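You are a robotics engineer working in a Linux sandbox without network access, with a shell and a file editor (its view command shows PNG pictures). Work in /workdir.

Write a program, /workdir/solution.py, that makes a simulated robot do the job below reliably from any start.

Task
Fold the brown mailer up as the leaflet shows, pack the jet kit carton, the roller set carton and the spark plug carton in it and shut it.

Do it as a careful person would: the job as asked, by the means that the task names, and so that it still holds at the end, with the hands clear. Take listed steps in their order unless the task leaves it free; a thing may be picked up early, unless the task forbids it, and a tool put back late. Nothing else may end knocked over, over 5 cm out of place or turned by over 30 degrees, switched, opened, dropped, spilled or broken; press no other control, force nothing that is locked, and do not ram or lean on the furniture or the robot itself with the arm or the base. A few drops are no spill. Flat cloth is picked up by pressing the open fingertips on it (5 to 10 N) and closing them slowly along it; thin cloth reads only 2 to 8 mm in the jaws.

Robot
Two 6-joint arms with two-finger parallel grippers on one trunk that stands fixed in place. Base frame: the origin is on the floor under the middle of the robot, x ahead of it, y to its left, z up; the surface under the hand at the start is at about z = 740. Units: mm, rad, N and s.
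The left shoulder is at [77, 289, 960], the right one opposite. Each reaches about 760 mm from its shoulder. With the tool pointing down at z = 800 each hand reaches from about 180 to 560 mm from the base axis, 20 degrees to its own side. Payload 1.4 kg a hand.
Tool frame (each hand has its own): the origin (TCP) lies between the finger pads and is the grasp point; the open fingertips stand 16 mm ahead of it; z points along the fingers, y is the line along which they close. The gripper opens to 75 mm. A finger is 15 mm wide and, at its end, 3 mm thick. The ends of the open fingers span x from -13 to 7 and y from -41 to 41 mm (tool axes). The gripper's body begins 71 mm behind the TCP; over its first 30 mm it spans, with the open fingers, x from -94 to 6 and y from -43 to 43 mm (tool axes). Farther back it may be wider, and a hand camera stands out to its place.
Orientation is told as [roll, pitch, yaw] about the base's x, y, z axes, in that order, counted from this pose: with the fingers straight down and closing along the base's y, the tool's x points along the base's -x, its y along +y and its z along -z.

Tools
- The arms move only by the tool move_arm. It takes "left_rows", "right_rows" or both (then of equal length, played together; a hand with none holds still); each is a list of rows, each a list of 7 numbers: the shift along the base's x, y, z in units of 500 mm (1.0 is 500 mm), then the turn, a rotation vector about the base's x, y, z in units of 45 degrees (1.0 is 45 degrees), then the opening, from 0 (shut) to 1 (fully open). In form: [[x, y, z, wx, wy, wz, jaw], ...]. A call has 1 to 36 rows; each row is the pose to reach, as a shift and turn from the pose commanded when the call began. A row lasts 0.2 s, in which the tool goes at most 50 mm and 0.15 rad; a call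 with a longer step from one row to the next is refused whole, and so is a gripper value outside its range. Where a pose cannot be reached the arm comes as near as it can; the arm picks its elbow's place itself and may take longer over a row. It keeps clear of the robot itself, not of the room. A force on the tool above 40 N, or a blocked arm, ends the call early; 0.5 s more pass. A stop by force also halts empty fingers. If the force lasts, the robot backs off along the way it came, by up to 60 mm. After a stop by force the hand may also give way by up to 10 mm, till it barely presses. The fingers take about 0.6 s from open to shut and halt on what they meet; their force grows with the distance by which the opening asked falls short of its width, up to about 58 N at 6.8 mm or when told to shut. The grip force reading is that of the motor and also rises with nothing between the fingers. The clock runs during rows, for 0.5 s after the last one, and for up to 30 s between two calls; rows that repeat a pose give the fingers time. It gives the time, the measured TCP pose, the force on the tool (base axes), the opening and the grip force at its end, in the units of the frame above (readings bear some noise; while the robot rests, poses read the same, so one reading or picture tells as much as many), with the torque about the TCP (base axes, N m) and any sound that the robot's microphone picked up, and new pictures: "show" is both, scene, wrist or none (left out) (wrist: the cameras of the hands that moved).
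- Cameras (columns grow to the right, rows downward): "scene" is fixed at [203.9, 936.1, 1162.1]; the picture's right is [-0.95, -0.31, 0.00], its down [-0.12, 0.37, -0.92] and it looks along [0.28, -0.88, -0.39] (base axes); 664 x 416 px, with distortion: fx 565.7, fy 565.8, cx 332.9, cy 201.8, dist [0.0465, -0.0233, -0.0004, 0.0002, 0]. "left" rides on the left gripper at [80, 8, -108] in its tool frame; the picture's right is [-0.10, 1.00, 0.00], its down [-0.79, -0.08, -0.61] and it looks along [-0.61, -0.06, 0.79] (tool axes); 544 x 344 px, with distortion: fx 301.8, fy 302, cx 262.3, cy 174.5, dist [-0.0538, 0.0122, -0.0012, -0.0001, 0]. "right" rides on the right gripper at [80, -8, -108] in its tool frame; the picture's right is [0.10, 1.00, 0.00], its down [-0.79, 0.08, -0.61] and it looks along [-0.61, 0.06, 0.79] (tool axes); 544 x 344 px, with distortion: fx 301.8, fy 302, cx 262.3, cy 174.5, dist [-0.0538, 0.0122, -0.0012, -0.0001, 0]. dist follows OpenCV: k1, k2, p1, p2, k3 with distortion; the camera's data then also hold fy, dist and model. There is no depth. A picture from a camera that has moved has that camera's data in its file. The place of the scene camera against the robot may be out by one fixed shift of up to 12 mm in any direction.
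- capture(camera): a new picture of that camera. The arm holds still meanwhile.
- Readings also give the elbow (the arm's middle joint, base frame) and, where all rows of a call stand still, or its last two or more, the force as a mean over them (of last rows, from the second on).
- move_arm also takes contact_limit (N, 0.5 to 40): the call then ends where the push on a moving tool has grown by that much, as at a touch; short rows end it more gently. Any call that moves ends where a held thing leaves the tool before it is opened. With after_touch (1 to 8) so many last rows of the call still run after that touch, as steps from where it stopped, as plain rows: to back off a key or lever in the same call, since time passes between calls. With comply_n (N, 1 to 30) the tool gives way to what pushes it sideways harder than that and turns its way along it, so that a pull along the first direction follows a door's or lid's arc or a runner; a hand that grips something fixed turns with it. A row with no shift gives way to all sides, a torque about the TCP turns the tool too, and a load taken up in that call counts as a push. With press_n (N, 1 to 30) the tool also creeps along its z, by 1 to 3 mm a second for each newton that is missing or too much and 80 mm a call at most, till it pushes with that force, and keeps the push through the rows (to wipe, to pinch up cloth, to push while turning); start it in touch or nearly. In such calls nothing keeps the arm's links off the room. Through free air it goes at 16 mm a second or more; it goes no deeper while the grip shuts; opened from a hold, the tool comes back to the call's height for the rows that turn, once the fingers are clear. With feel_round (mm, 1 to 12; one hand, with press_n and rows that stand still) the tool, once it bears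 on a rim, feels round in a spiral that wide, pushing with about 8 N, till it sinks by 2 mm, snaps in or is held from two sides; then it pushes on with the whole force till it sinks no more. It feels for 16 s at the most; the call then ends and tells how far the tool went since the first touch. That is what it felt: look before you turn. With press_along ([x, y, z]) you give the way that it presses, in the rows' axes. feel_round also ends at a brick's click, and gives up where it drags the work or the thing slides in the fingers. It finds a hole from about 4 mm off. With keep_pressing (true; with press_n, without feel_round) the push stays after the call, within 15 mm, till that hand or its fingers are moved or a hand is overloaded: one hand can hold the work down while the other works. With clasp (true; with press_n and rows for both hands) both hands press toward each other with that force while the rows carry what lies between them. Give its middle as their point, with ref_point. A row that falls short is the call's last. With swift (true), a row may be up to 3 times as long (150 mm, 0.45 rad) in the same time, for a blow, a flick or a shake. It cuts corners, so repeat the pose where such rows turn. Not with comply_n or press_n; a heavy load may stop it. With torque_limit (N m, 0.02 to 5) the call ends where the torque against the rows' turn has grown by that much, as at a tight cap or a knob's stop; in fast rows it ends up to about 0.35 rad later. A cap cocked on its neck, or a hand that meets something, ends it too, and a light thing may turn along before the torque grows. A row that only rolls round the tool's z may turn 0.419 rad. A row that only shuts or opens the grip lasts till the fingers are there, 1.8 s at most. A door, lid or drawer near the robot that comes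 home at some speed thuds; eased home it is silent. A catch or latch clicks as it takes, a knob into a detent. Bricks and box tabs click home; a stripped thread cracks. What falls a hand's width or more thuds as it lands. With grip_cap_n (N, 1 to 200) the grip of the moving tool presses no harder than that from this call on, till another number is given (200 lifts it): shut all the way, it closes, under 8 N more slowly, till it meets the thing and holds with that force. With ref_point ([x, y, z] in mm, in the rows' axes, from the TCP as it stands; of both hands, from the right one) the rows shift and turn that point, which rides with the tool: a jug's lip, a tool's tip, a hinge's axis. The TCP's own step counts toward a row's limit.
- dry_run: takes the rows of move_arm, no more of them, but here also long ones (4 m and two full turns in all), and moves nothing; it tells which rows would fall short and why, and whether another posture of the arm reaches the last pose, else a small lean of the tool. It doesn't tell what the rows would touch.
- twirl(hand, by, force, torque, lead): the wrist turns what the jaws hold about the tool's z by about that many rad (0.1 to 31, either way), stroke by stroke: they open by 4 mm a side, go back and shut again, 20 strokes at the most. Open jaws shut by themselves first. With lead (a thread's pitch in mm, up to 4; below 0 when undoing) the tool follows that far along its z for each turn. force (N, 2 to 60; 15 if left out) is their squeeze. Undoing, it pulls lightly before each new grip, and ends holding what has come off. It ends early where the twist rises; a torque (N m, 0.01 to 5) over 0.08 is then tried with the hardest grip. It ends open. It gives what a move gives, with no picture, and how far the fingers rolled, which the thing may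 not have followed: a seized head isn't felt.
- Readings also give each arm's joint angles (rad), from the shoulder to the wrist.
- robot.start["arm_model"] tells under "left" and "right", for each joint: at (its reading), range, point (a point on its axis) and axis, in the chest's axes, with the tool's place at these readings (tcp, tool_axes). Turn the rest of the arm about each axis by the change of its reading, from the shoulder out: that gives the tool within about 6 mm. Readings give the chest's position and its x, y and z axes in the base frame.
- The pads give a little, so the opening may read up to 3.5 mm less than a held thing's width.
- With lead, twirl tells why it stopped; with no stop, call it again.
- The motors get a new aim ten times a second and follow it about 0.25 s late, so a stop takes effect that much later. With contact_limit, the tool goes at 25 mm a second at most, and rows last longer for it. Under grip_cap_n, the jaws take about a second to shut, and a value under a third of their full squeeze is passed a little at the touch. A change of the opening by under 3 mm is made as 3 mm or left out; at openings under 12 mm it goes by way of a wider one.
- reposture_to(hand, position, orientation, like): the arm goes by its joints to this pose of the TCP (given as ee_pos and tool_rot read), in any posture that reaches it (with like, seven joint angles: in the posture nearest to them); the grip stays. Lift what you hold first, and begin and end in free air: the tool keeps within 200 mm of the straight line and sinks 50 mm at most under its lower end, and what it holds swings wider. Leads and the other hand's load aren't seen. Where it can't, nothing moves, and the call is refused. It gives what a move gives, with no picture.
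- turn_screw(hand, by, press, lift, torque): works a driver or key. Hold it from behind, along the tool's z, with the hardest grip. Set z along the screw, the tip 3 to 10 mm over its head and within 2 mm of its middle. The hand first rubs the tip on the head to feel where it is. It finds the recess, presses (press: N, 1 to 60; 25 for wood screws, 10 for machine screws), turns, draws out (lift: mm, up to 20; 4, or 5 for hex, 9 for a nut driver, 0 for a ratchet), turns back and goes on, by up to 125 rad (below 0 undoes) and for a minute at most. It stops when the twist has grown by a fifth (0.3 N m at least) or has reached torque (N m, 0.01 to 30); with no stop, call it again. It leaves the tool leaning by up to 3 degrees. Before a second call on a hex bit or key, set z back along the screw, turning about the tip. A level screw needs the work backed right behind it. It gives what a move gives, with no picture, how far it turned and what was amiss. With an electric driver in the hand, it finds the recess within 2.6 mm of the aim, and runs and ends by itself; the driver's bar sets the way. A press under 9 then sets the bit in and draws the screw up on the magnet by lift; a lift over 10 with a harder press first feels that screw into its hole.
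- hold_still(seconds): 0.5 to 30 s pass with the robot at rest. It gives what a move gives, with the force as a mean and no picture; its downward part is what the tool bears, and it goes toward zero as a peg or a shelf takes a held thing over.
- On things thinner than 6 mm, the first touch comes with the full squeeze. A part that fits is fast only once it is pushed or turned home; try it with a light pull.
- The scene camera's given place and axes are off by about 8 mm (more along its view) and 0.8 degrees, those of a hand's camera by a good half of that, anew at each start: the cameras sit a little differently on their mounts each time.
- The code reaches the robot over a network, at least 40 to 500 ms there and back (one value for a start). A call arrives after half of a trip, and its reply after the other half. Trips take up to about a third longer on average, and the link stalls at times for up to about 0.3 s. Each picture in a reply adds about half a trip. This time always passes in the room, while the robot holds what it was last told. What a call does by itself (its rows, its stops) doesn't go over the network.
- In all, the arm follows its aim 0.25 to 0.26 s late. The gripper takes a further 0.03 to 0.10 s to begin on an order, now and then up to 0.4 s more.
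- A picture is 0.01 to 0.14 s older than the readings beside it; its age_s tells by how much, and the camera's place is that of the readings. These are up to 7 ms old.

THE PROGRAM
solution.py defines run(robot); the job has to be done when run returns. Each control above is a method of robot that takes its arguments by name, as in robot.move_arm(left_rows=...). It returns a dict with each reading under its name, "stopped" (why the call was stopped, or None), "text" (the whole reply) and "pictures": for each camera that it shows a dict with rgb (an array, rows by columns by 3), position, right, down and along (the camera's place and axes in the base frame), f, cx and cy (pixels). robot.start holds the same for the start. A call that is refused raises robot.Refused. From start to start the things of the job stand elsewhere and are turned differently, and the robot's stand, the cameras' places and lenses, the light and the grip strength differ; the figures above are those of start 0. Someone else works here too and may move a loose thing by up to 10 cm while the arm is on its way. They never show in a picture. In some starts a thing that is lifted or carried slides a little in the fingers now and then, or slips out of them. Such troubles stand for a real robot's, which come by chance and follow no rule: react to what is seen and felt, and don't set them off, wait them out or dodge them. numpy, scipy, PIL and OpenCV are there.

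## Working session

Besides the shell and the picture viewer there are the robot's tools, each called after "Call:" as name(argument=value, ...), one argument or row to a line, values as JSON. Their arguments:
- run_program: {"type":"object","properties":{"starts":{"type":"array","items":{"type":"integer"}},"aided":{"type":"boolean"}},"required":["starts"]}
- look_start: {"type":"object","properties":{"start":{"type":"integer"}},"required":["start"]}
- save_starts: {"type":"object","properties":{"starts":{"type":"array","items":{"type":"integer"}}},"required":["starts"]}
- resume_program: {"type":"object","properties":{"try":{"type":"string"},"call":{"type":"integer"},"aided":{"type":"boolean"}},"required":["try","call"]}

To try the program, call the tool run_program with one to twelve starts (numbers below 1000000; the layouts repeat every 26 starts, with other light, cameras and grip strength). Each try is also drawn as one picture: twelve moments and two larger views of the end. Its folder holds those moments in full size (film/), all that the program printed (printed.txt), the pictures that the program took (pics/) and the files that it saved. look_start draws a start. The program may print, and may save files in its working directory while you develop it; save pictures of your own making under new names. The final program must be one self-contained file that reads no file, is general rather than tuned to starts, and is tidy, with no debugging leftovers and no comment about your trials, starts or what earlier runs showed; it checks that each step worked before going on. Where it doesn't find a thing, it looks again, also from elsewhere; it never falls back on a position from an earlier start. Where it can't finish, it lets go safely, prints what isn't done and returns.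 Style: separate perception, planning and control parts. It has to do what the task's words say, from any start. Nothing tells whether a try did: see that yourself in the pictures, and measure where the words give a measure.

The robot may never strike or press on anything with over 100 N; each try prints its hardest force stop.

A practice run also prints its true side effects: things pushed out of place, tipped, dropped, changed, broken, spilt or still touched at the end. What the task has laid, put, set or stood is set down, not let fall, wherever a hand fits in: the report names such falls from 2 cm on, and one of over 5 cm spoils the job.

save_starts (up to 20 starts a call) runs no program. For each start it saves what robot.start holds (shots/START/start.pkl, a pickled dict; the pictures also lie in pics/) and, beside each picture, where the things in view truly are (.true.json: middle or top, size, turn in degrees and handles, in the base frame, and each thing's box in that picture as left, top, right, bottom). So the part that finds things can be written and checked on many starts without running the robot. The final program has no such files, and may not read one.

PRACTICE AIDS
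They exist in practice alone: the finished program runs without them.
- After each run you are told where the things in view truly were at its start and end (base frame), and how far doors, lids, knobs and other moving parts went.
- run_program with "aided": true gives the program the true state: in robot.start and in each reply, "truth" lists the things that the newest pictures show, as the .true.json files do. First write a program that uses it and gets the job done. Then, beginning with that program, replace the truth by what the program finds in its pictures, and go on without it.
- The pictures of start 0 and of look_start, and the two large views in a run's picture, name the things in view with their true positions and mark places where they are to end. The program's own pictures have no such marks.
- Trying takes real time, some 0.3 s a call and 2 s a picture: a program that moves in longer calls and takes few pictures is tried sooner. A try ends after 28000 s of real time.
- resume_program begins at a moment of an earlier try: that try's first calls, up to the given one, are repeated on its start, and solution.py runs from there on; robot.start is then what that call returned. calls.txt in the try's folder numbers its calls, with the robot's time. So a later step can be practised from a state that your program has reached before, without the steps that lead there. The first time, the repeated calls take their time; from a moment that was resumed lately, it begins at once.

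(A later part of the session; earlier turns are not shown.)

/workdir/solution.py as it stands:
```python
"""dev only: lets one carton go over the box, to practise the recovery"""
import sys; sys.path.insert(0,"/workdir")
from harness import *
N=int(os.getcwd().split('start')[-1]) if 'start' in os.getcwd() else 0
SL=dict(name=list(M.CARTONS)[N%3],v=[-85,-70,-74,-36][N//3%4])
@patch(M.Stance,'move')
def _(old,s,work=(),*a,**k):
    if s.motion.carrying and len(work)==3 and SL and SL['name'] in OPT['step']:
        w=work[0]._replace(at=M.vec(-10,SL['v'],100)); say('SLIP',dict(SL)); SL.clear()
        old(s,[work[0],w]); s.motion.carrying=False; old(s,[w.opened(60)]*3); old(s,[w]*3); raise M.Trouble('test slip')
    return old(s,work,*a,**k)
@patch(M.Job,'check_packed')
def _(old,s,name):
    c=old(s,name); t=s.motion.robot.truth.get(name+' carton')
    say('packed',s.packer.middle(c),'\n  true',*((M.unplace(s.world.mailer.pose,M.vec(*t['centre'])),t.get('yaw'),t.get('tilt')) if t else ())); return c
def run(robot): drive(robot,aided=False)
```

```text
truly, at the start (base frame, mm): brown mailer middle [418.0, 111.0, 741.0], turned -123.0 degrees; jet kit carton middle [360.0, 397.0, 748.0], turned 14.0 degrees; brown mailer inside top [421.0, 109.0, 743.0], turned -123.0 degrees; roller set carton middle [461.0, -269.0, 749.0], turned 139.0 degrees; spark plug carton middle [313.0, -285.0, 750.0], turned 125.0 degrees; brown mailer left front ear middle [406.0, 271.0, 741.0], turned to -0.0 degrees (shut 90.0, open 0.0); brown mailer front wall middle [336.0, 164.0, 741.0], turned to 0.0 degrees (shut 90.0, open 0.0); brown mailer left outer wall middle [494.0, 228.0, 741.0], turned to 0.0 degrees (shut 90.0, open 0.0); brown mailer right inner wall middle [298.0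, -73.0, 741.0], turned to 0.0 degrees (shut 90.0, open 0.0); brown mailer left wall top middle [516.0, 262.0, 741.0], turned to 0.0 degrees (shut 90.0, open 0.0); brown mailer right wall top middle [319.0, -40.0, 741.0], turned to 0.0 degrees (shut 90.0, open 0.0); brown mailer left inner wall middle [537.0, 294.0, 741.0], turned to 0.0 degrees (shut 90.0, open 0.0); brown mailer right outer wall middle [341.0, -6.0, 741.0], turned to 0.0 degrees (shut 90.0, open 0.0); brown mailer right front ear middle [267.0, 57.0, 741.0], turned to -0.0 degrees (shut 90.0, open 0.0); brown mailer right back ear middle [429.0, -49.0, 741.0], turned to 0.0 degrees (shut 90.0, open 0.0); brown mailer left back ear middle [568.0, 165.0, 741.0], turned to 0.0 degrees (shut 90.0, open 0.0)
truly, at the end (base frame, mm): brown mailer right wall top middle [366.0, -103.0, 815.0], turned to 81.0 degrees (shut 90.0, open 0.0); brown mailer left wall top middle [364.0, 97.0, 815.0], turned to 85.5 degrees (shut 90.0, open 0.0); brown mailer left front ear middle [330.0, 97.0, 777.0], turned to 89.5 degrees (shut 90.0, open 0.0); brown mailer right outer wall middle [366.0, -107.0, 778.0], turned to 89.7 degrees (shut 90.0, open 0.0); brown mailer left outer wall middle [364.0, 100.0, 778.0], turned to 89.6 degrees (shut 90.0, open 0.0); brown mailer right inner wall middle [366.0, -100.0, 780.0], turned to 98.3 degrees (shut 90.0, open 0.0); brown mailer left inner wall middle [364.0, 93.0, 779.0], turned to 93.9 degrees (shut 90.0, open 0.0); brown mailer right lid wing middle [367.0, -91.0, 785.0], turned to 97.9 degrees (shut 90.0, open 0.0); brown mailer left lid wing middle [365.0, 85.0, 785.0], turned to 98.8 degrees (shut 90.0, open 0.0); brown mailer lid middle [365.0, -3.0, 812.0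], turned to 91.2 degrees (shut 90.0, open 0.0); brown mailer front wall middle [303.0, -4.0, 778.0], turned to 89.3 degrees (shut 90.0, open 0.0); brown mailer tuck flap middle [306.0, -4.0, 777.0], turned to 88.5 degrees (shut 90.0, open 0.0); brown mailer back wall middle [426.0, -3.0, 778.0], turned to 91.0 degrees (shut 90.0, open 0.0)
truly, parts that move: brown mailer left front ear turns from 90 (shut) to 0 (open) degrees: -0 at the start, -30 to 152 on the way, 89.5 at the end; brown mailer front wall turns from 90 (shut) to 0 (open) degrees: 0 at the start, 0 to 147.7 on the way, 89.3 at the end; brown mailer left outer wall turns from 90 (shut) to 0 (open) degrees: 0 at the start, 0 to 90.4 on the way, 89.6 at the end; brown mailer right inner wall turns from 90 (shut) to 0 (open) degrees: 0 at the start, 0 to 111 on the way, 98.3 at the end; brown mailer left wall top turns from 90 (shut) to 0 (open) degrees: 0 at the start, 0 to 99.1 on the way, 85.5 at the end; brown mailer right wall top turns from 90 (shut) to 0 (open) degrees: 0 at the start, 0 to 99.3 on the way, 81 at the end; brown mailer left inner wall turns from 90 (shut) to 0 (open) degrees: 0 at the start, 0 to 107.8 on the way, 93.9 at the end; brown mailer right outer wall turns from 90 (shut) to 0 (open) degrees: 0 at the start, 0 to 90.4 on the way, 89.7 at the end
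ALL DONE
t 1074.1 calls 554 cpu 62 MB 250

start 249: the program ran to its end; ended at 996 s after 522 calls; force stops 0; side effects: order jets was dropped, not set down; jet kit carton was let fall 9 cm into its place; picture: runs/071_start249/film.png
truly, at the start (base frame, mm): brown mailer middle [430.0, -14.0, 741.0], turned -89.0 degrees; jet kit carton middle [418.0, 330.0, 748.0], turned -118.0 degrees; brown mailer inside top [434.0, -14.0, 743.0], turned -89.0 degrees; roller set carton middle [512.0, -343.0, 749.0], turned 130.0 degrees; spark plug carton middle [349.0, -416.0, 750.0], turned -13.0 degrees; brown mailer left front ear middle [331.0, 112.0, 741.0], turned to -0.0 degrees (shut 90.0, open 0.0); brown mailer right front ear middle [336.0, -144.0, 741.0], turned to -0.0 degrees (shut 90.0, open 0.0); brown mailer right inner wall middle [434.0, -233.0, 741.0], turned to 0.0 degrees (shut 90.0, open 0.0); brown mailer right wall top middle [433.0, -194.0, 741.0], turned to 0.0 degrees (shut 90.0, open 0.0); brown mailer front wall middle [332.0, -16.0, 741.0], turned to 0.0 degrees (shut 90.0, open 0.0); brown mailer left outer wall middle [428.0, 126.0, 741.0], turned to 0.0 degrees (shut 90.0, open 0.0); brown mailer right outer wall middle [432.0, -154.0, 741.0], turned to 0.0 degrees (shut 90.0, open 0.0); brown mailer left wall top middle [427.0, 165.0, 741.0], turned to 0.0 degrees (shut 90.0, open 0.0); brown mailer left inner wall middle [426.0, 205.0, 741.0], turned to 0.0 degrees (shut 90.0, open 0.0); brown mailer left back ear middle [524.0, 115.0, 741.0], turned to 0.0 degrees (shut 90.0, open 0.0); brown mailer right back ear middle [529.0, -140.0, 741.0], turned to 0.0 degrees (shut 90.0, open 0.0)
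truly, at the end (base frame, mm): brown mailer left wall top middle [369.0, 99.0, 815.0], turned to 80.8 degrees (shut 90.0, open 0.0); brown mailer right wall top middle [377.0, -101.0, 815.0], turned to 81.8 degrees (shut 90.0, open 0.0); brown mailer left front ear middle [334.0, 98.0, 777.0], turned to 89.6 degrees (shut 90.0, open 0.0); brown mailer left outer wall middle [368.0, 102.0, 778.0], turned to 89.7 degrees (shut 90.0, open 0.0); brown mailer right outer wall middle [377.0, -104.0, 778.0], turned to 89.7 degrees (shut 90.0, open 0.0); brown mailer left inner wall middle [369.0, 95.0, 780.0], turned to 98.6 degrees (shut 90.0, open 0.0); brown mailer right inner wall middle [376.0, -97.0, 780.0], turned to 97.6 degrees (shut 90.0, open 0.0); brown mailer left lid wing middle [371.0, 87.0, 785.0], turned to 97.7 degrees (shut 90.0, open 0.0); brown mailer right lid wing middle [378.0, -89.0, 785.0], turned to 98.1 degrees (shut 90.0, open 0.0); brown mailer lid middle [373.0, -1.0, 812.0], turned to 91.5 degrees (shut 90.0, open 0.0); brown mailer front wall middle [311.0, -4.0, 778.0], turned to 89.3 degrees (shut 90.0, open 0.0); brown mailer tuck flap middle [314.0, -3.0, 777.0], turned to 88.1 degrees (shut 90.0, open 0.0); brown mailer back wall middle [434.0, 1.0, 778.0], turned to 90.7 degrees (shut 90.0, open 0.0)
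truly, parts that move: brown mailer left front ear turns from 90 (shut) to 0 (open) degrees: -0 at the start, -27.9 to 148.7 on the way, 89.6 at the end; brown mailer right front ear turns from 90 (shut) to 0 (open) degrees: -0 at the start, -27.9 to 149.7 on the way, 89.6 at the end; brown mailer right inner wall turns from 90 (shut) to 0 (open) degrees: 0 at the start, 0 to 109.5 on the way, 97.6 at the end; brown mailer right wall top turns from 90 (shut) to 0 (open) degrees: 0 at the start, 0 to 99.2 on the way, 81.8 at the end; brown mailer front wall turns from 90 (shut) to 0 (open) degrees: 0 at the start, 0 to 147.2 on the way, 89.3 at the end; brown mailer left outer wall turns from 90 (shut) to 0 (open) degrees: 0 at the start, 0 to 90.4 on the way, 89.7 at the end; brown mailer right outer wall turns from 90 (shut) to 0 (open) degrees: 0 at the start, 0 to 90.3 on the way, 89.7 at the end; brown mailer left wall top turns from 90 (shut) to 0 (open) degrees: 0 at the start, 0 to 99.7 on the way, 80.8 at the end
ALL DONE
t 996.1 calls 522 cpu 50 MB 250

start 302: the program ran to its end; ended at 1358 s after 682 calls; force stops 0; side effects: order plug was dropped, not set down; spark plug carton was let fall 6 cm into its place; picture: runs/071_start302/film.png
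truly, at the start (base frame, mm): brown mailer middle [358.0, 6.0, 741.0], turned -52.0 degrees; jet kit carton middle [383.0, 313.0, 748.0], turned -104.0 degrees; brown mailer inside top [361.0, 8.0, 743.0], turned -52.0 degrees; roller set carton middle [496.0, -426.0, 749.0], turned 13.0 degrees; spark plug carton middle [366.0, -331.0, 750.0], turned -104.0 degrees; brown mailer right front ear middle [361.0, -154.0, 741.0], turned to -0.0 degrees (shut 90.0, open 0.0); brown mailer right wall top middle [469.0, -135.0, 741.0], turned to 0.0 degrees (shut 90.0, open 0.0); brown mailer right outer wall middle [445.0, -104.0, 741.0], turned to 0.0 degrees (shut 90.0, open 0.0); brown mailer front wall middle [281.0, -55.0, 741.0], turned to 0.0 degrees (shut 90.0, open 0.0); brown mailer right inner wall middle [494.0, -166.0, 741.0], turned to 0.0 degrees (shut 90.0, open 0.0); brown mailer left lid wing middle [436.0, 220.0, 741.0], turned to 0.0 degrees (shut 90.0, open 0.0); brown mailer right back ear middle [513.0, -34.0, 741.0], turned to 0.0 degrees (shut 90.0, open 0.0); brown mailer left back ear middle [354.0, 166.0, 741.0], turned to 0.0 degrees (shut 90.0, open 0.0); brown mailer left front ear middle [203.0, 45.0, 741.0], turned to -0.0 degrees (shut 90.0, open 0.0); brown mailer left inner wall middle [221.0, 177.0, 741.0], turned to 0.0 degrees (shut 90.0, open 0.0); brown mailer back wall middle [434.0, 67.0, 741.0], turned to -0.0 degrees (shut 90.0, open 0.0)
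truly, at the end (base frame, mm): brown mailer middle [364.0, -2.0, 741.0], turned -91.0 degrees; jet kit carton middle [368.0, 54.0, 751.0], turned 177.0 degrees; roller set carton middle [364.0, -47.0, 752.0], turned -1.0 degrees; brown mailer left wall top middle [366.0, 99.0, 815.0], turned to 81.1 degrees (shut 90.0, open 0.0); brown mailer left lid wing middle [363.0, 87.0, 801.0], turned to 97.3 degrees (shut 90.0, open 0.0); brown mailer left front ear middle [332.0, 99.0, 777.0], turned to 89.6 degrees (shut 90.0, open 0.0); brown mailer left outer wall middle [366.0, 102.0, 778.0], turned to 89.7 degrees (shut 90.0, open 0.0); brown mailer left inner wall middle [366.0, 95.0, 780.0], turned to 98.3 degrees (shut 90.0, open 0.0); brown mailer right wall top middle [363.0, -102.0, 815.0], turned to 82.1 degrees (shut 90.0, open 0.0); brown mailer tuck flap middle [308.0, -1.0, 808.0], turned to 99.0 degrees (shut 90.0, open 0.0); brown mailer lid middle [368.0, -2.0, 828.0], turned to 77.6 degrees (shut 90.0, open 0.0); brown mailer right lid wing middle [360.0, -94.0, 801.0], turned to 89.1 degrees (shut 90.0, open 0.0); brown mailer right inner wall middle [363.0, -98.0, 779.0], turned to 97.3 degrees (shut 90.0, open 0.0); brown mailer front wall middle [302.0, 0.0, 778.0], turned to 89.0 degrees (shut 90.0, open 0.0); brown mailer right outer wall middle [363.0, -105.0, 778.0], turned to 89.7 degrees (shut 90.0, open 0.0); brown mailer back wall middle [426.0, -3.0, 778.0], turned to 89.6 degrees (shut 90.0, open 0.0)
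truly, parts that move: brown mailer right front ear turns from 90 (shut) to 0 (open) degrees: -0 at the start, -27.9 to 149 on the way, 89.6 at the end; brown mailer right wall top turns from 90 (shut) to 0 (open) degrees: 0 at the start, 0 to 99.3 on the way, 82.1 at the end; brown mailer right outer wall turns from 90 (shut) to 0 (open) degrees: 0 at the start, 0 to 90.3 on the way, 89.7 at the end; brown mailer front wall turns from 90 (shut) to 0 (open) degrees: 0 at the start, 0 to 147.1 on the way, 89 at the end; brown mailer right inner wall turns from 90 (shut) to 0 (open) degrees: 0 at the start, 0 to 109 on the way, 97.3 at the end; brown mailer left lid wing turns from 90 (shut) to 0 (open) degrees: 0 at the start, -0.6 to 165 on the way, 97.3 at the end; brown mailer right back ear turns from 90 (shut) to 0 (open) degrees: 0 at the start, -0.9 to 162.5 on the way, 89.6 at the end; brown mailer left back ear turns from 90 (shut) to 0 (open) degrees: 0 at the start, -0.2 to 160.9 on the way, 89.6 at the end
TROUBLE 17 shut the lid something is in the finger's way
t 1357.4 calls 682 cpu 95 MB 253

start 305: the program ran to its end; ended at 1084 s after 559 calls; force stops 0; side effects: order plug was dropped, not set down; spark plug carton was let fall 6 cm into its place; picture: runs/071_start305/film.png
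truly, at the start (base frame, mm): brown mailer middle [411.0, 5.0, 741.0], turned -116.0 degrees; jet kit carton middle [367.0, 418.0, 748.0], turned 32.0 degrees; brown mailer inside top [415.0, 4.0, 743.0], turned -116.0 degrees; roller set carton middle [513.0, -265.0, 749.0], turned -37.0 degrees; spark plug carton middle [420.0, -312.0, 750.0], turned -68.0 degrees; brown mailer left front ear middle [380.0, 163.0, 741.0], turned to -0.0 degrees (shut 90.0, open 0.0); brown mailer front wall middle [323.0, 48.0, 741.0], turned to 0.0 degrees (shut 90.0, open 0.0); brown mailer left outer wall middle [473.0, 131.0, 741.0], turned to 0.0 degrees (shut 90.0, open 0.0); brown mailer right wall top middle [332.0, -156.0, 741.0], turned to 0.0 degrees (shut 90.0, open 0.0); brown mailer left wall top middle [490.0, 167.0, 741.0], turned to 0.0 degrees (shut 90.0, open 0.0); brown mailer right inner wall middle [315.0, -191.0, 741.0], turned to 0.0 degrees (shut 90.0, open 0.0); brown mailer right outer wall middle [350.0, -120.0, 741.0], turned to 0.0 degrees (shut 90.0, open 0.0); brown mailer right front ear middle [268.0, -67.0, 741.0], turned to -0.0 degrees (shut 90.0, open 0.0); brown mailer left inner wall middle [508.0, 202.0, 741.0], turned to 0.0 degrees (shut 90.0, open 0.0); brown mailer right back ear middle [442.0, -152.0, 741.0], turned to 0.0 degrees (shut 90.0, open 0.0); brown mailer left back ear middle [554.0, 77.0, 741.0], turned to 0.0 degrees (shut 90.0, open 0.0)
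truly, at the end (base frame, mm): brown mailer middle [369.0, -4.0, 741.0], turned -89.0 degrees; jet kit carton middle [366.0, 50.0, 751.0], turned 0.0 degrees; brown mailer right wall top middle [370.0, -104.0, 815.0], turned to 82.2 degrees (shut 90.0, open 0.0); brown mailer left wall top middle [367.0, 96.0, 815.0], turned to 81.3 degrees (shut 90.0, open 0.0); brown mailer right front ear middle [336.0, -105.0, 777.0], turned to 89.6 degrees (shut 90.0, open 0.0); brown mailer right outer wall middle [370.0, -108.0, 778.0], turned to 89.7 degrees (shut 90.0, open 0.0); brown mailer right lid wing middle [369.0, -85.0, 795.0], turned to 112.8 degrees (shut 90.0, open 0.0); brown mailer right inner wall middle [370.0, -100.0, 779.0], turned to 97.2 degrees (shut 90.0, open 0.0); brown mailer left front ear middle [333.0, 95.0, 777.0], turned to 89.6 degrees (shut 90.0, open 0.0); brown mailer left lid wing middle [366.0, 84.0, 793.0], turned to 98.2 degrees (shut 90.0, open 0.0); brown mailer left outer wall middle [367.0, 99.0, 778.0], turned to 89.7 degrees (shut 90.0, open 0.0); brown mailer left inner wall middle [367.0, 92.0, 780.0], turned to 98.1 degrees (shut 90.0, open 0.0); brown mailer lid middle [370.0, -4.0, 820.0], turned to 84.3 degrees (shut 90.0, open 0.0); brown mailer tuck flap middle [310.0, -5.0, 793.0], turned to 94.7 degrees (shut 90.0, open 0.0); brown mailer front wall middle [307.0, -5.0, 778.0], turned to 89.1 degrees (shut 90.0, open 0.0); brown mailer back wall middle [430.0, -3.0, 778.0], turned to 90.3 degrees (shut 90.0, open 0.0)
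truly, parts that move: brown mailer left front ear turns from 90 (shut) to 0 (open) degrees: -0 at the start, -27.9 to 152.9 on the way, 89.6 at the end; brown mailer front wall turns from 90 (shut) to 0 (open) degrees: 0 at the start, 0 to 147.1 on the way, 89.1 at the end; brown mailer left outer wall turns from 90 (shut) to 0 (open) degrees: 0 at the start, 0 to 90.3 on the way, 89.7 at the end; brown mailer right wall top turns from 90 (shut) to 0 (open) degrees: 0 at the start, 0 to 99.4 on the way, 82.2 at the end; brown mailer left wall top turns from 90 (shut) to 0 (open) degrees: 0 at the start, 0 to 99.6 on the way, 81.3 at the end; brown mailer right inner wall turns from 90 (shut) to 0 (open) degrees: 0 at the start, 0 to 103.9 on the way, 97.2 at the end; brown mailer right outer wall turns from 90 (shut) to 0 (open) degrees: 0 at the start, 0 to 90.3 on the way, 89.7 at the end; brown mailer right front ear turns from 90 (shut) to 0 (open) degrees: -0 at the start, -27.9 to 151.2 on the way, 89.6 at the end
ALL DONE
t 1083.5 calls 559 cpu 53 MB 252
```

```bash
cd /workdir && cp tmp/v1.py solution.py && for n in 235 302 305; do echo "== $n"; ls runs/071_start$n | tr '\n' ' '; echo; grep -n -A1 "SLIP\|^packed" runs/071_start$n/detail.txt | cut -c1-160 | grep -v "^--"; grep -n "Trying again" runs/071_start$n/*.txt | cut -c1-220; done
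```

```text
== 235
calls.txt detail.txt film film.png log.pkl pics printed.txt solution.py states.pkl views.pkl 
70:packed [-2.2 53.8 20. ] 
71-  true [-0.  53.3 11. ] -2.0 0
74:SLIP {'name': 'roller set', 'v': -74}
75-Trying again to pack the roller set carton: test slip.
80:packed [ -4.5 -40.   22. ] 
81-  true [ -4.7 -39.7  12. ] -175.0 180
runs/071_start235/detail.txt:40:Trying again to roll the right side wall: no finger gets under the right side wall.
runs/071_start235/detail.txt:75:Trying again to pack the roller set carton: test slip.
runs/071_start235/detail.txt:84:Trying again to pack the spark plug carton: the hand missed the spark plug carton.
runs/071_start235/detail.txt:88:Trying again to pack the spark plug carton: the spark plug carton has moved.
runs/071_start235/detail.txt:100:Trying again to pack the spark plug carton: stopped in row 2 (right hand): the arm was blocked (forearm on something outside); the commanded pose is now the measured one.
runs/071_start235/detail.txt:116:Trying again to pack the spark plug carton: stopped in row 2 (right hand): the arm was blocked (forearm on something outside); the commanded pose is now the measured one.
runs/071_start235/detail.txt:133:Trying again to pack the spark plug carton: stopped in row 2 (right hand): the arm was blocked (forearm on something outside); the commanded pose is now the measured one.
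== 302
calls.txt detail.txt film film.png log.pkl pics printed.txt solution.py states.pkl views.pkl 
58:packed [ 0.  54.9 20. ] 
59-  true [ 2.1 55.5 11. ] 177.0 0
64:packed [ -4.  -51.9  22. ] 
65-  true [ -0.5 -51.4  12. ] 1.0 0
68:SLIP {'name': 'spark plug', 'v': -85}
69-Trying again to pack the spark plug carton: test slip.
74:packed [ -0.2 -91.7  24. ] 
75-  true [ -9.5 -79.   32. ] -179.0 65
78:packed [ -0.4 -89.6  24. ] 
79-  true [ -9.1 -79.8  32. ] -179.0 69
82:packed [ -0.5 -88.8  24. ] 
83-  true [ -9.8 -80.3  32. ] -179.0 68
runs/071_start302/detail.txt:69:Trying again to pack the spark plug carton: test slip.
runs/071_start302/detail.txt:99:Trying again to shut the lid: the lid does not stay shut.
runs/071_start302/detail.txt:102:Trying again to shut the lid: something is in the finger's way.
runs/071_start302/detail.txt:105:Trying again to shut the lid: something is in the finger's way.
runs/071_start302/detail.txt:108:Trying again to shut the lid: something is in the finger's way.
runs/071_start302/detail.txt:111:Trying again to shut the lid: something is in the finger's way.
== 305
calls.txt detail.txt film film.png log.pkl pics printed.txt solution.py states.pkl views.pkl 
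57:packed [-1.9 54.3 20. ] 
58-  true [-1.3 53.8 11. ] -1.0 0
63:packed [  6.5 -49.2  22. ] 
64-  true [  4.3 -46.8  12. ] 3.0 0
67:SLIP {'name': 'spark plug', 'v': -70}
68-Trying again to pack the spark plug carton: test slip.
73:packed [ -2.  -80.6  24. ] 
74-  true [-11.8 -77.8  30. ] 0.0 30
77:packed [ -3.8 -79.   24. ] 
78-  true [-11.5 -77.3  27. ] 0.0 41
81:packed [-10.6 -84.7  24. ] 
82-  true [-12.6 -81.9  15. ] 0.0 90
runs/071_start305/detail.txt:68:Trying again to pack the spark plug carton: test slip.
```

View /workdir/runs/071_start235/film.png

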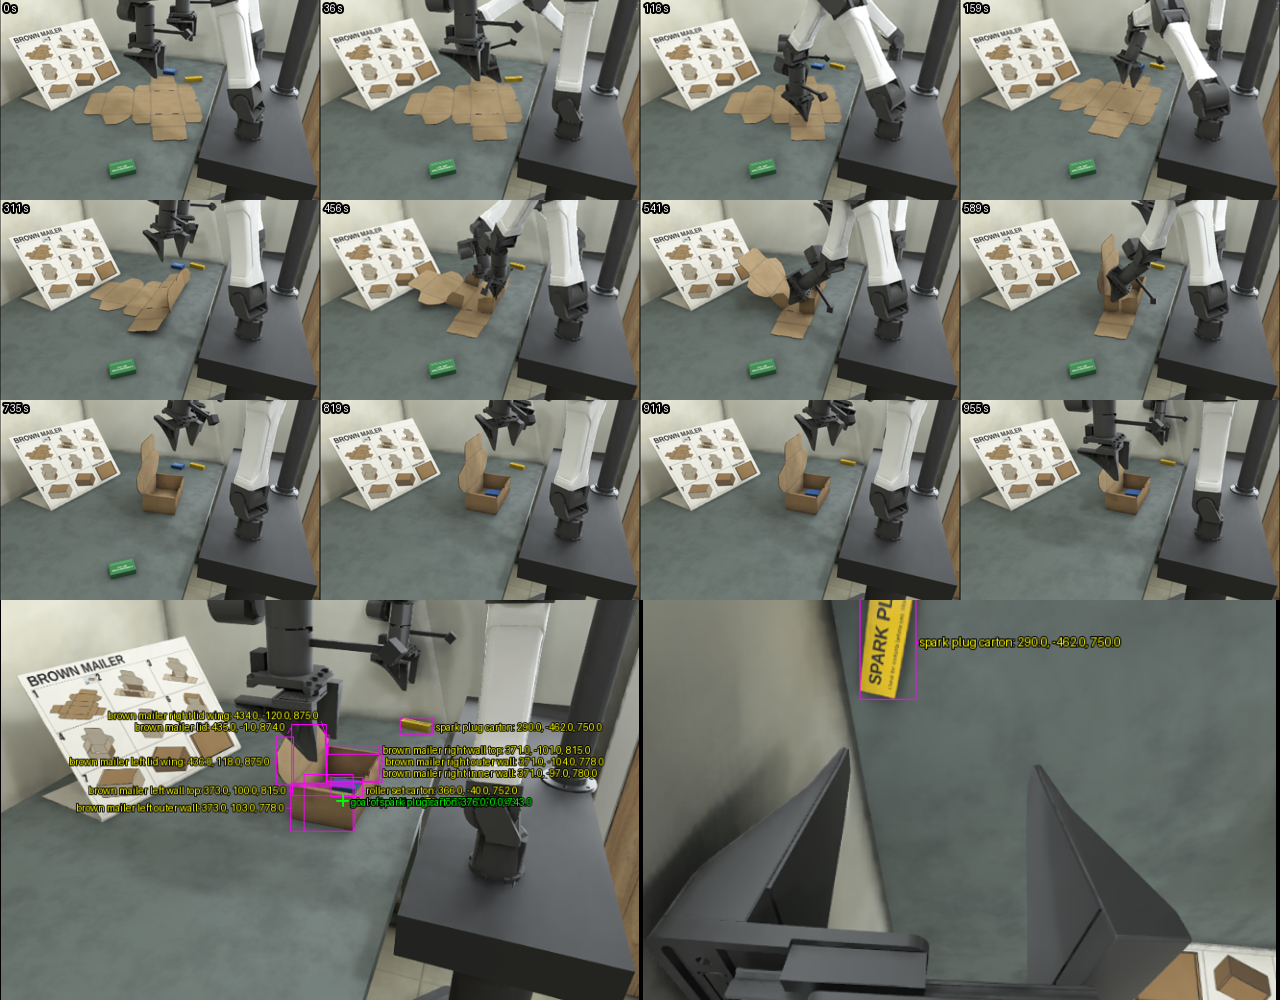

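```bash
cd /workdir && sed -n 1,16p runs/071_start235/detail.txt | cut -c1-200; echo ...; sed -n 82,120p runs/071_start235/detail.txt | cut -c1-220
```

```text
# 0 find the mailer and the cartons call 0 t 0.0
cal [381.4  18.8  22. ] [381.1  18.6  22.1] [16] {'left': 2, 'right': 2}
# 1 bring the blank within reach call 50 t None
grip roller set Grip(hand='right', turn=0, pitch=30, offset=np.float64(0.0)) 43.5
grip spark plug Grip(hand='right', turn=0, pitch=15, offset=np.float64(0.0)) 23.5
 look 83 ag0.98 (383 8 5.6 t-0) 
   err [-0.3 -0.  -0.1] t-0
 look 96 ag0.98 (386 5 1.1 t-0) 
   err [ 0.2 -0.3  0. ] t-0
cal [385.6   5.9   1.2] [385.8   5.5   1.2] [16, 18] {'left': 2, 'right': 2}
# 2 fold up the front wall call 134 t None
 look 164 ag0.96 (388 6 0.8 t14) fw41 bw15 row2
   err [ 1.5 -0.5  0. ] t-1
 look 178 ag0.97 (386 6 0.8 t15) fw89 bw16 lfe-14 rfe-13 row2
   err [ 0.2 -0.4  0. ] t-1
# 3 fold in the left back ear call 178 t None
...
# 12 pack the spark plug carton call 435 t None
grip spark plug Grip(hand='right', turn=180, pitch=30, offset=0) 0.0
Trying again to pack the spark plug carton: the hand missed the spark plug carton.
 look 448 ag0.90 (371 0 -0.6 t2) fw90 bw90 l2 lfe90 lbe90 low90 lwt83 liw97 rfe90 rbe90 row90 rwt83 riw97
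   err [-1.2  0.  -0. ] t2
grip spark plug Grip(hand='right', turn=180, pitch=15, offset=np.float64(0.0)) 74.5
Trying again to pack the spark plug carton: the spark plug carton has moved.
 look 463 ag0.91 (371 0 -0.5 t2) fw90 bw90 l2 lfe90 lbe90 low90 lwt83 liw97 rfe90 rbe90 row90 rwt83 riw97
   err [-0.7  0.2  0. ] t2
 > 465 pick_up:2101 the right forearm leant on something, up to 24 N
 > 466 pick_up:2101 the right forearm leant on something, up to 46 N
 > 466 pick_up:2101 hardest press of base, trunk or arm so far: 46 N
 > 466 pick_up:2101 stopped in row 2 (right hand): the arm was blocked (forearm on something outside); the commanded pose is now the measured one
grip spark plug Grip(hand='right', turn=180, pitch=0, offset=np.float64(0.0)) 74.5
 > 467 withdraw:1522 the right forearm leant on something, up to 11 N
 > 467 withdraw:1522 hardest press of base, trunk or arm so far: 46 N
 > 468 withdraw:1522 the right forearm leant on something, up to 5 N
 > 468 withdraw:1522 hardest press of base, trunk or arm so far: 46 N
Trying again to pack the spark plug carton: stopped in row 2 (right hand): the arm was blocked (forearm on something outside); the commanded pose is now the measured one.
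 > 469 views_from:1598 hardest press of base, trunk or arm so far: 46 N
 > 470 views_from:1598 hardest press of base, trunk or arm so far: 46 N
 look 473 ag0.89 (371 0 -0.5 t2) fw90 bw90 l2 lfe90 lbe90 low90 lwt83 liw97 rfe90 rbe90 row90 rwt83 riw97
   err [-1.2  0.1  0. ] t2
 > 474 park:1588 hardest press of base, trunk or arm so far: 46 N
 > 475 pick_up:2101 the right forearm leant on something, up to 22 N
 > 475 pick_up:2101 hardest press of base, trunk or arm so far: 46 N
 > 476 pick_up:2101 the right forearm leant on something, up to 44 N
 > 476 pick_up:2101 hardest press of base, trunk or arm so far: 46 N
 > 476 pick_up:2101 stopped in row 2 (right hand): the arm was blocked (forearm on something outside); the commanded pose is now the measured one
grip spark plug Grip(hand='right', turn=180, pitch=0, offset=np.float64(0.0)) 74.5
 > 477 withdraw:1522 the right forearm leant on something, up to 7 N
 > 477 withdraw:1522 hardest press of base, trunk or arm so far: 46 N
 > 478 withdraw:1522 the right forearm leant on something, up to 7 N
 > 478 withdraw:1522 hardest press of base, trunk or arm so far: 46 N
Trying again to pack the spark plug carton: stopped in row 2 (right hand): the arm was blocked (forearm on something outside); the commanded pose is now the measured one.
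 > 479 views_from:1598 the right forearm leant on something, up to 7 N
 > 479 views_from:1598 hardest press of base, trunk or arm so far: 46 N
 > 480 views_from:1598 hardest press of base, trunk or arm so far: 46 N
 look 483 ag0.90 (370 -0 -0.6 t3) fw90 bw90 l2 lfe90 lbe90 low90 lwt83 liw97 rfe90 rbe90 row90 rwt83 riw97
```

```bash
cd /workdir && cat src/50_*.py src/35_*.py
```

```text
# ======================================================================================================
# Planning
# ======================================================================================================

class World:
    """What is known to be where, and ways through it."""

    def __init__(self):
        self.mailer = self.table = None
        self.cartons, self.missed_grips = {}, []

    def obstacles(self):
        return self.mailer.rims() if self.mailer else np.zeros((1, 3))

    def clearances(self, arm, q, obstacles):
        """How far an arm is from the trunk's guard, the table, the obstacles and what stands on the table."""
        centres, radii = arm.spheres(q)
        room = self.table.read(self.table.room, centres) - radii if self.table else [99]
        return vec(arm.trunk_clearance(q) - 3, arm.lowest(q) - 15,
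                   (cdist(centres, obstacles).min(1) - radii).min(), min(room))

    def route(self, arms, start, end):
        """Joints of both arms to pass on the way from start to end, so as to keep clear of everything."""
        obstacles = self.obstacles()

        def clearances(both):
            own = [self.clearances(arm, q, obstacles) for arm, q in zip(arms, both)]
            return np.r_[own[0], own[1], arm_clearance(arms[0], both[0], arms[1], both[1])]

        needed = np.minimum(np.minimum(clearances(start), clearances(end)) - 4, 12)
        low, high = np.swapaxes([arm.limits() for arm in arms], 0, 1)
        moving = np.abs(end - start).max(1, keepdims=True) > 0
        random, best = np.random.default_rng(0), (-np.inf, None)
        for spread in np.linspace(0, 0.6, 80):
            via = (start + end) / 2
            via = np.where(moving, np.clip(via + spread * random.normal(size=via.shape), low, high), via)
            margin = np.inf
            for both in np.r_[np.linspace(via, start, 7)[:-1], np.linspace(via, end, 7)[1:-1]]:
                if margin > best[0]:
                    margin = min(margin, (clearances(both) - needed).min())
            if margin > best[0]:
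                best = (margin, via)
            if margin >= 0:
                break
        return best[1]


SIGHT_LINE = unit(vec(0, -0.25, 1))  # in camera axes: the middle of the part that the fingers leave free


def aim_camera(arm, world, eye, target, other):
    """Joints that bring a hand's camera near eye and let it look at target, clear of the other (arm, joints)."""
    obstacles = world.obstacles()

    def misses(q):
        position, axes = arm.camera(q)
        return np.r_[position - eye, 600 * (axes @ SIGHT_LINE - unit(target - position)),
                     60 * (arm.forward(q)[1][:, 2] + UP), 10 * q[5],
                     5 * np.minimum(world.clearances(arm, q, obstacles) - 25, 0),
                     5 * min(arm_clearance(arm, q, *other) - 40, 0)]

    low, high = arm.limits()
    seed = arm.posture(eye + vec(80, 0, -124), DOWNWARD, FINGERTIP)[0]
    return least_squares(misses, np.clip(seed, low + 0.06, high - 0.06), bounds=(low + 0.05, high - 0.05),
                         ftol=1e-3, diff_step=3e-3).x


def parked(arm):
    return arm.posture(vec(300, 300 * SIGN[arm.name], 990), DOWNWARD, FINGERTIP)[0]


def calibration_tour(arm, other, pose, count):
    """Postures, as different as can be, from which a hand's camera sees the flat blank."""
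    random = np.random.default_rng(count)
    low, high = arm.limits()
    middle = place(pose, vec(20, 50 * SIGN[arm.name], CARD))
    rest, other_q = parked(arm), parked(other)

    def free(start, end):
        return all(arm.trunk_clearance(q) > 25 and arm.lowest(q) > 40 and arm_clearance(arm, q, other, other_q) > 30
                   for q in np.linspace(start, end, 6)[1:])

    candidates = []
    for _ in range(20000):
        tip = middle + random.uniform([-220, -220, 70], [120, 220, 220])
        heading = np.degrees(np.arctan2(*(tip - arm.points[0])[1::-1]))
        pitch, roll, spin = random.uniform([-55, -40, -95], [25, 40, 95])
        axes = rot_z(heading) @ rot_y(pitch) @ rot_x(roll) @ rot_z(spin) @ DOWNWARD
        eye, line = tip + axes @ (arm.mount[0] - FINGERTIP), axes @ arm.mount[1] @ SIGHT_LINE
        wrist = tip + axes @ vec(-44, 0, -230)
        if (line[2] > -0.65 or eye[2] < TABLE + 170 or np.linalg.norm(wrist - arm.points[1]) > 520
                or np.linalg.norm(eye + line * (middle[2] - eye[2]) / line[2] - middle) > 110
                or SIGN[arm.name] * (wrist - middle)[1] > 200 and abs(wrist[1]) > 330):
            continue
        q, miss = arm.posture(tip, axes, FINGERTIP)
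        elbow = arm.chain(q)[2][2]
        if miss < 0.5 and min((q - low).min(), (high - q).min()) > 0.05 and elbow[0] > -50 and free(rest, q):
            candidates.append(q)
            if len(candidates) == 4 * count:
                break
    chosen = [rest]
    while candidates and len(chosen) <= count:
        spacing = [np.linalg.norm(np.array(chosen) - q, axis=1).min() for q in candidates]
        chosen.append(candidates.pop(int(np.argmax(spacing))))
    tour = [chosen.pop(0)]
    while chosen:
        q = chosen.pop(int(np.argmin([np.abs(q - tour[-1]).max() for q in chosen])))
        tour += [q] if free(tour[-1], q) else [rest, q]
    return tour[1:] + [rest]


BEST_POSE = vec(386, 0, 0)
BLANK_ROOM = 10  # any nearer, and the flat blank may get caught under what stands on the table


def working_area(pose):
    """Polygons that the blank and the fingertips need free while it is folded."""
    strips = [mirrored([(-30, 295), (30, 295)]), mirrored([(85, 205), (145, 205)]), mirrored([(-165, 110), (0, 110)])]
    return [place(pose, at_height(polygon, 0)) for polygon in (OUTLINE, *strips)]


def roomy_pose(pose):
    """Where the mailer leaves the hands room before the trunk, once its lid is off the table."""
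    return pose if pose[0] > BEST_POSE[0] - 14 else vec(BEST_POSE[0], pose[1], 0)


def swept_area(start, end):
    return [footprint(pose) for pose in np.linspace(start, end, 12)] + working_area(end) + working_area(roomy_pose(end))


def working_pose(table, cartons):
    """A pose of the blank near the one that suits the arms best, on the table and clear of what stands there."""
    wrists = np.array([(u, v, 0) for u in (-100, 0, 60) for v in (-430, 430)])
    front_corners = np.array([(-61.5, -100, 0), (-61.5, 100, 0)])
    carton_corners = np.vstack([carton.footprint() for carton in cartons])

    def cost(pose):
        near = np.abs(unplace(pose, carton_corners))
        return (np.sum(((pose - BEST_POSE) / vec(12, 40, 6)) ** 2)
                + max(0, BLANK_ROOM + 2 - table.blank_room(pose)) ** 2
                + (max(0, 30 - table.read(table.room, place(pose, wrists)).min()) / 8) ** 2
                + (max(0, 15 - table.depth(place(pose, front_corners)).mean()) / 4) ** 2
                + min(2, (max(0, 10 - table.depth(place(pose, vec(-140, -60, 0)))) / 10) ** 2)
                + 1.5 * ((near[:, 0] < 80) & (near[:, 1] < 310)).reshape(-1, 4).any(1).sum())

    pose = BEST_POSE
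    for step in (vec(25, 60, 8), vec(6, 15, 2), vec(1.5, 4, 0.5)):
        pose = min(pose + step * cuboid(*[range(-4, 5)] * 3), key=cost)
    return pose


def box_pose(table, pose):
    """Where the folded box is worked on best: on the table, and with room for the wrists behind its wings."""
    corners, wrists = cuboid((-55, 55), (-95, 95), [0]), cuboid([150], (-350, 350), [0])
    best = max((vec(372, y, 0) for y in sorted(range(-100, 101, 10), key=abs)),
               key=lambda option: min(85, table.end_room(place(option, wrists)).min()))
    return next((option for option in np.linspace(best, pose, 12)
                 if table.depth(place(option, corners)).min() > 0), pose)


def easy_axes(arm, point):
    """Tool axes in which an arm reaches a point on the table most easily."""
    reach = (point - arm.points[0])[:2]
    return grip_axes(np.degrees(np.arctan2(reach[1], reach[0])), np.interp(np.linalg.norm(reach), [380, 620], [0, 48]))


def drag_spots(arms, world, start, end):
    """For each hand, a point of the blank that it can press on from start to end; None if there is none."""
    half = [(0, 150), (0, 220), (98, 128), (-98, 128), (-100, 60), (0, 60), (195, 120)]
    options = {name: [] for name in arms}
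    for (name, arm), spot in product(arms.items(), at_height(mirrored(half), 1)):
        track = np.array([place(pose, spot) for pose in np.linspace(start, end, 3)])
        postures, misses = zip(*[arm.posture(point, easy_axes(arm, point), FINGERTIP) for point in track])
        trunk, _, _, room = np.min([world.clearances(arm, q, track) for q in postures], 0)
        if max(misses) < 1 and trunk > 15 and room > 15 and world.table.depth(track).min() > 20:
            options[name].append((spot, postures))
    pairs = [(left, right) for (left, left_qs), (right, right_qs) in product(*options.values())
             if min(map(arm_clearance, [arms["left"]] * 3, left_qs, [arms["right"]] * 3, right_qs)) > 20]
    if not pairs:
        return None
    return dict(zip(arms, min(pairs, key=lambda pair: abs(np.linalg.norm(pair[0] - pair[1]) - 300)
                              + 0.2 * np.linalg.norm(pair[0] + pair[1]))))


def grip_axes(yaw, pitch):
    """Tool axes that close across the direction yaw, with the wrist leaning back from it."""
    return rot_z(yaw) @ hand_axes(0, -pitch)


class Grip(namedtuple("Grip", "hand turn pitch offset")):
    """A grip across a carton's width: turned from the carton's yaw, pitched, and that far off its middle."""

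    def on(self, carton):
        """The fingertips' place and the tool's axes."""
        return (place(carton.pose, vec(self.offset, 0, carton.floor + 6)),
                grip_axes(carton.pose[2] + self.turn, self.pitch))

    def cost(self, arms, world, carton):
        arm, (at, axes) = arms[self.hand], self.on(carton)
        q, miss = arm.posture(at, axes, FINGERTIP)
        miss += 0.3 * arm.inverse(at + 45 * UP, axes, FINGERTIP, q)[1]
        tight = np.maximum(vec(15, 0, 10, 25) - world.clearances(arm, q, world.obstacles()), 0)
        return (miss + abs(q[5]) / 4 + tight @ vec(0.25, 0, 0.1, 0.3) + 2.5 * (self.offset != 0)
                + 3 * world.missed_grips.count((carton.name, self)))


def easiest_grips(arms, world, carton, pitches, off_centre=False):
    """Each hand's best grip with its cost, the better one first.

    The pitches come in the order of liking, and each hand prefers its own side of the mailer."""
    side = unplace(world.mailer.pose, place(carton.pose, UP))[1]
    offsets = vec(0, 1, -1) * (carton.size[0] / 2 - 16) if off_centre else [0]

    def rated(*choices):
        grip = Grip(*choices)
        liking = max(0, -SIGN[grip.hand] * side) / 40 + pitches.index(grip.pitch) / 2
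        return grip.cost(arms, world, carton) + liking, grip

    return sorted(min(rated(hand, *rest) for rest in product((0, 180), pitches, offsets)) for hand in HANDS)


def free_spot(arms, world, carton, keep_clear, grip):
    """A place nearby where a hand can set a carton down clear of the polygons, and take it again."""
    table = world.table
    usable = (table.distances(keep_clear) > 70) & (table.support > 55) & (table.room > 85)
    spots = table.grid[::3, ::3][usable[::3, ::3]][:, :2]
    heading = spots - arms[grip.hand].points[0, :2]
    effort = np.linalg.norm(spots - carton.pose[:2], axis=1) + 2 * np.abs(np.linalg.norm(heading, axis=1) - 380)
    best, least = None, 5.0
    for k in np.argsort(effort)[:200:2]:
        yaw = np.degrees(np.arctan2(*heading[k, ::-1])) - grip.turn
        moved = carton._replace(pose=np.r_[spots[k], yaw], floor=0.0)
        cost = max(grip._replace(pitch=pitch, offset=0).cost(arms, world, moved) for pitch in {grip.pitch, 30})
        if cost < least:
            best, least = moved, cost
        if least < 1:
            break
    return best


def table_colour(views, pose):
    """The log colour of the table round the flat blank."""
    flat, normals = border_samples(cv2.convexHull(OUTLINE.astype(np.float32))[:, 0], 8.0)
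    ring = place(pose, at_height(flat + 20 * normals, 0))
    samples = []
    for view in views:
        pixels, seen = view.project(ring)
        samples += list(pick(log_colour(view.rgb, 1.5), pixels)[seen & (pick(view.hidden, pixels) == 0)])
    return np.median(samples, 0) if samples else vec(4.6, 4.7, 4.7)


def relative_colour(rgb, table, blur):
    """Hue (degrees), saturation and log brightness, all counted from the table's colour."""
    colour = log_colour(rgb, blur) - table.astype(np.float32)
    red, yellow = colour[..., 0] - colour[..., 1], colour[..., 1] - colour[..., 2]
    return np.degrees(np.arctan2(yellow, red)), np.hypot(red, yellow), colour[..., 1]


def without_glare(rgb, table):
    """A picture less the white light that makes parts of it paler than the table."""
    light, level = (rgb / 255) ** 2.2, ((np.exp(table) - 10) / 255) ** 2.2
    bleached = (rgb[..., :2].min(2) > 240) * np.clip(light[..., :2].min(2) - light[..., 2], 0, 0.25)
    light[..., :2] += 2 * bleached[..., None]  # what yellow has lost to the camera's limit
    return 255 * (light - np.maximum((light - level).min(2, keepdims=True), 0)) ** (1 / 2.2)


def bare_table(saturation, brightness):
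    """Pixels of the table's colour with the sheens that join them; and those of them that are clear of edges."""
    slope = np.hypot(*np.gradient(brightness))
    plain = (saturation < 0.05) & (np.abs(brightness) < 0.45)
    sheen = (saturation < 0.07) & (brightness > 0) & (slope < 0.015)
    labels = cv2.connectedComponents(sheen.astype(np.uint8), connectivity=4)[1]
    share = np.bincount(labels.ravel(), plain.ravel()) / np.maximum(np.bincount(labels.ravel()), 1)
    bare = plain | sheen & (share[labels] > 0.25)
    return np.dstack([bare, bare & (cv2.dilate(slope, np.ones((5, 5))) < 0.02)]).astype(np.float32)


def largest_border(mask):
    return max(cv2.findContours(mask, cv2.RETR_EXTERNAL, cv2.CHAIN_APPROX_NONE)[0], key=cv2.contourArea)


class TableMap:
    """Which parts of the table are seen to be free, what stands on it, and where its front edge runs."""

    CELL, REACH, CENTRE = 5.0, 900.0, vec(350, 0)

    def __init__(self, views, colours, footprints):
        self.grid = table_grid(self.CENTRE, self.REACH, self.CELL)
        votes, counts = 0, 0
        for view in views:
            _, saturation, brightness = relative_colour(view.rgb, colours[view.camera], 2.0)
            pixels, seen = view.project(self.grid)
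            seen &= (pick(view.hidden, pixels) == 0) & (unit(view.eye - self.grid)[..., 2] > 0.35)
            votes += seen[..., None] * pick(bare_table(saturation, brightness), pixels)
            counts += seen * np.where(pick(brightness, pixels) < -0.3, 0.2, 1)
        covered = self.distances(footprints) < 20
        free = self.table_top(*[((votes[..., k] > 0.4 * counts) | covered).astype(np.uint8) for k in (0, 1)])
        rows, columns = largest_border(free)[:, 0, ::-1].T
        self.inward, self.edge = self.front_edge(self.grid[rows, columns, :2])
        beyond = self.distances([cv2.convexHull(np.vstack(footprints)[:, :2].astype(np.float32))[:, 0]]) > 18
        blocked = ((free == 0) & (counts >= 1) & beyond & (self.depth(self.grid) > 80)).astype(np.uint8)
        blocked = cv2.morphologyEx(blocked, cv2.MORPH_OPEN, np.ones((5, 5)))
        self.ends = np.percentile(self.sideways(self.grid)[free > 0], (0.1, 99.9))
        blocked |= self.end_room(self.grid) < 0
        self.room = np.where(blocked, self.CELL - self.inset(blocked), self.inset(1 - blocked))
        self.support = self.inset(free)

    @staticmethod
    def table_top(bare, unbroken):
        """The bare cells, without the floor or walls of like colour that lie beyond an edge."""
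        disc = cv2.getStructuringElement(cv2.MORPH_ELLIPSE, (9, 9))
        hull = cv2.convexHull(largest_border(cv2.morphologyEx(unbroken, cv2.MORPH_OPEN, disc)))
        within = cv2.dilate(cv2.fillPoly(np.zeros_like(bare), [hull], 1), np.ones((5, 5)))
        top = cv2.morphologyEx(cv2.morphologyEx(bare, cv2.MORPH_CLOSE, disc), cv2.MORPH_OPEN, disc) & within
        return cv2.fillPoly(np.zeros_like(top), [largest_border(top)], 1)

    @staticmethod
    def front_edge(border):
        """The line facing the robot along which most of the free area's border runs."""
        best = (-1, None, None)
        for angle in range(-60, 61):
            inward = vec(cosd(angle), sind(angle))
            depths = np.sort(border @ inward)
            near = np.searchsorted(depths, depths + 15) - np.arange(len(depths))
            k = np.argmax(near - 0.5 * np.arange(len(depths)))
            if near[k] - 0.5 * k > best[0]:
                best = (near[k] - 0.5 * k, inward, depths[k] + 7)
        return best[1:]

    def depth(self, points):
        """How far points lie behind the front edge."""
        return points[..., :2] @ self.inward - self.edge

    def sideways(self, points):
        return points[..., :2] @ vec(-self.inward[1], self.inward[0])

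    def end_room(self, points):
        """How far points are from the table's ends, where there may be walls."""
        return np.minimum(self.sideways(points) - self.ends[0], self.ends[1] - self.sideways(points))

    def blank_room(self, pose):
        """How far the flat blank keeps from what stands on the table."""
        return self.read(self.room, place(pose, BLANK_RIM)).min()

    def cells(self, points):
        return (np.asarray(points)[..., 1::-1] - self.CENTRE[::-1] + self.REACH) / self.CELL

    def read(self, layer, points):
        return pick(layer, self.cells(points))

    def distances(self, polygons):
        """A layer with the distance to the nearest of the polygons."""
        outside = np.ones(self.grid.shape[:2], np.uint8)
        for polygon in polygons:
            cv2.fillPoly(outside, [np.round(self.cells(polygon)).astype(np.int32)], 0)
        return self.inset(outside)

    def inset(self, mask):
        return np.minimum(cv2.distanceTransform(mask, cv2.DIST_L2, 5), len(mask)) * self.CELL


Blob = namedtuple("Blob", "view centre vividness extents whole")
COMPASS = np.array([(cosd(angle), sind(angle)) for angle in range(0, 360, 10)])


def carton_blobs(view, hidden, table, name):
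    """Patches of a carton's colour: their extents all round, and which of those nothing cuts off."""
    kind = CARTONS[name]
    hue, saturation, brightness = relative_colour(without_glare(view.rgb, table), table, 1.0)
    strength = saturation * (hue > kind.hues[0]) * (hue < kind.hues[1])
    strength *= (brightness > -1.3) & (hidden == 0)
    mask = cv2.morphologyEx((strength > kind.saturation).astype(np.uint8), cv2.MORPH_OPEN, np.ones((3, 3)))
    strength *= cv2.dilate(mask, np.ones((5, 5)))
    count, labels = cv2.connectedComponents(cv2.dilate(mask, np.ones((9, 9))))
    cut = cv2.dilate(np.pad(hidden[1:-1, 1:-1], 1, constant_values=1), np.ones((7, 7)))
    blobs = []
    for label in np.nonzero(np.bincount(labels[mask > 0], minlength=count) > 40)[0]:
        patch = strength * (labels == label)
        pale, vivid = np.percentile(patch[patch > kind.saturation], (30, 70))
        pixels = np.argwhere(patch > max(kind.saturation, min(0.65 * pale, 0.45 * vivid)))[:, ::-1]
        hull = cv2.convexHull(pixels.astype(np.int32))[:, 0]
        shadow = view.on_plane(hull, TABLE + 12)[:, :2].astype(np.float32)
        if vivid > 1.6 * kind.saturation and 400 < cv2.contourArea(shadow) < 12000:
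            reach = hull @ COMPASS.T
            farthest = hull[reach.argmax(0)]
            blobs.append(Blob(view, (shadow.min(0) + shadow.max(0)) / 2, vivid, reach.max(0),
                              cut[farthest[:, 1], farthest[:, 0]] == 0))
    return blobs


def fit_carton(name, blobs, floor):
    """The carton that best fits patches of its colour, and the mean miss in mm."""
    def misses(pose, size):
        corners = Carton(name, pose, size, floor).corners()
        rows = []
        for blob in blobs:
            excess = (blob.view.project(corners)[0] @ COMPASS.T).max(0) - blob.extents
            scale = np.linalg.norm(blob.view.eye - corners.mean(0)) / blob.view.focal[0]
            rows.append(scale * np.where(blob.whole, excess, np.minimum(excess, 0)))
        return np.concatenate(rows)

    a, b, c = CARTONS[name].size
    fits = []
    for size, doubt in (((a, b, c), 1.0), ((a, c, b), 1.5), ((b, c, a), 2.0)):
        yaw = min(range(0, 180, 15), key=lambda turn: np.std(misses(np.r_[blobs[0].centre, turn], size)))
        fit = least_squares(misses, np.r_[blobs[0].centre, yaw], args=(size,), loss="soft_l1", ftol=1e-3)
        miss = np.abs(fit.fun).sum() / sum(blob.whole.sum() for blob in blobs)
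        fits.append((Carton(name, fit.x, size, floor), miss * doubt))
    return min(fits, key=lambda fit: fit[1])


def find_carton(views, colours, name, floor=0.0):
    """The carton as the views show it; None if they do not show it well enough."""
    blobs = [blob for view in views for blob in carton_blobs(view, view.hidden, colours[view.camera], name)]
    blobs.sort(key=lambda blob: np.linalg.norm(blob.view.eye[:2] - blob.centre) - 15 * blob.whole.sum())
    best, best_score = None, 0.0
    while blobs and blobs[0].whole.sum() >= 16:
        near = [np.linalg.norm(blob.centre - blobs[0].centre) < 45 for blob in blobs]
        group = [blob for blob, member in zip(blobs, near) if member]
        blobs = [blob for blob, member in zip(blobs, near) if not member]
        carton, miss = fit_carton(name, [b for b in group if b.view.camera == group[0].view.camera][:2], floor)
        score = min(len(group), 3) * (5.5 - miss) * group[0].vividness ** 2
        if score > best_score:
            best, best_score = carton, score
    return best


def find_packed(views, colours, name, pose):
    """The carton as it is seen through the mouth of the box; None if it is not in there."""
    blobs = []
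    for view in views:
        mouth = view.project(place(pose, at_height(mirrored([(-59, 94), (59, 94)]), 74)))[0]
        hidden = view.hidden | cv2.fillConvexPoly(np.ones_like(view.hidden), mouth.astype(np.int32), 0)
        blobs += sorted(carton_blobs(view, hidden, colours[view.camera], name), key=lambda blob: blob.vividness)[-1:]
    return fit_carton(name, blobs, CARD)[0] if any(blob.whole.any() for blob in blobs) else None
```

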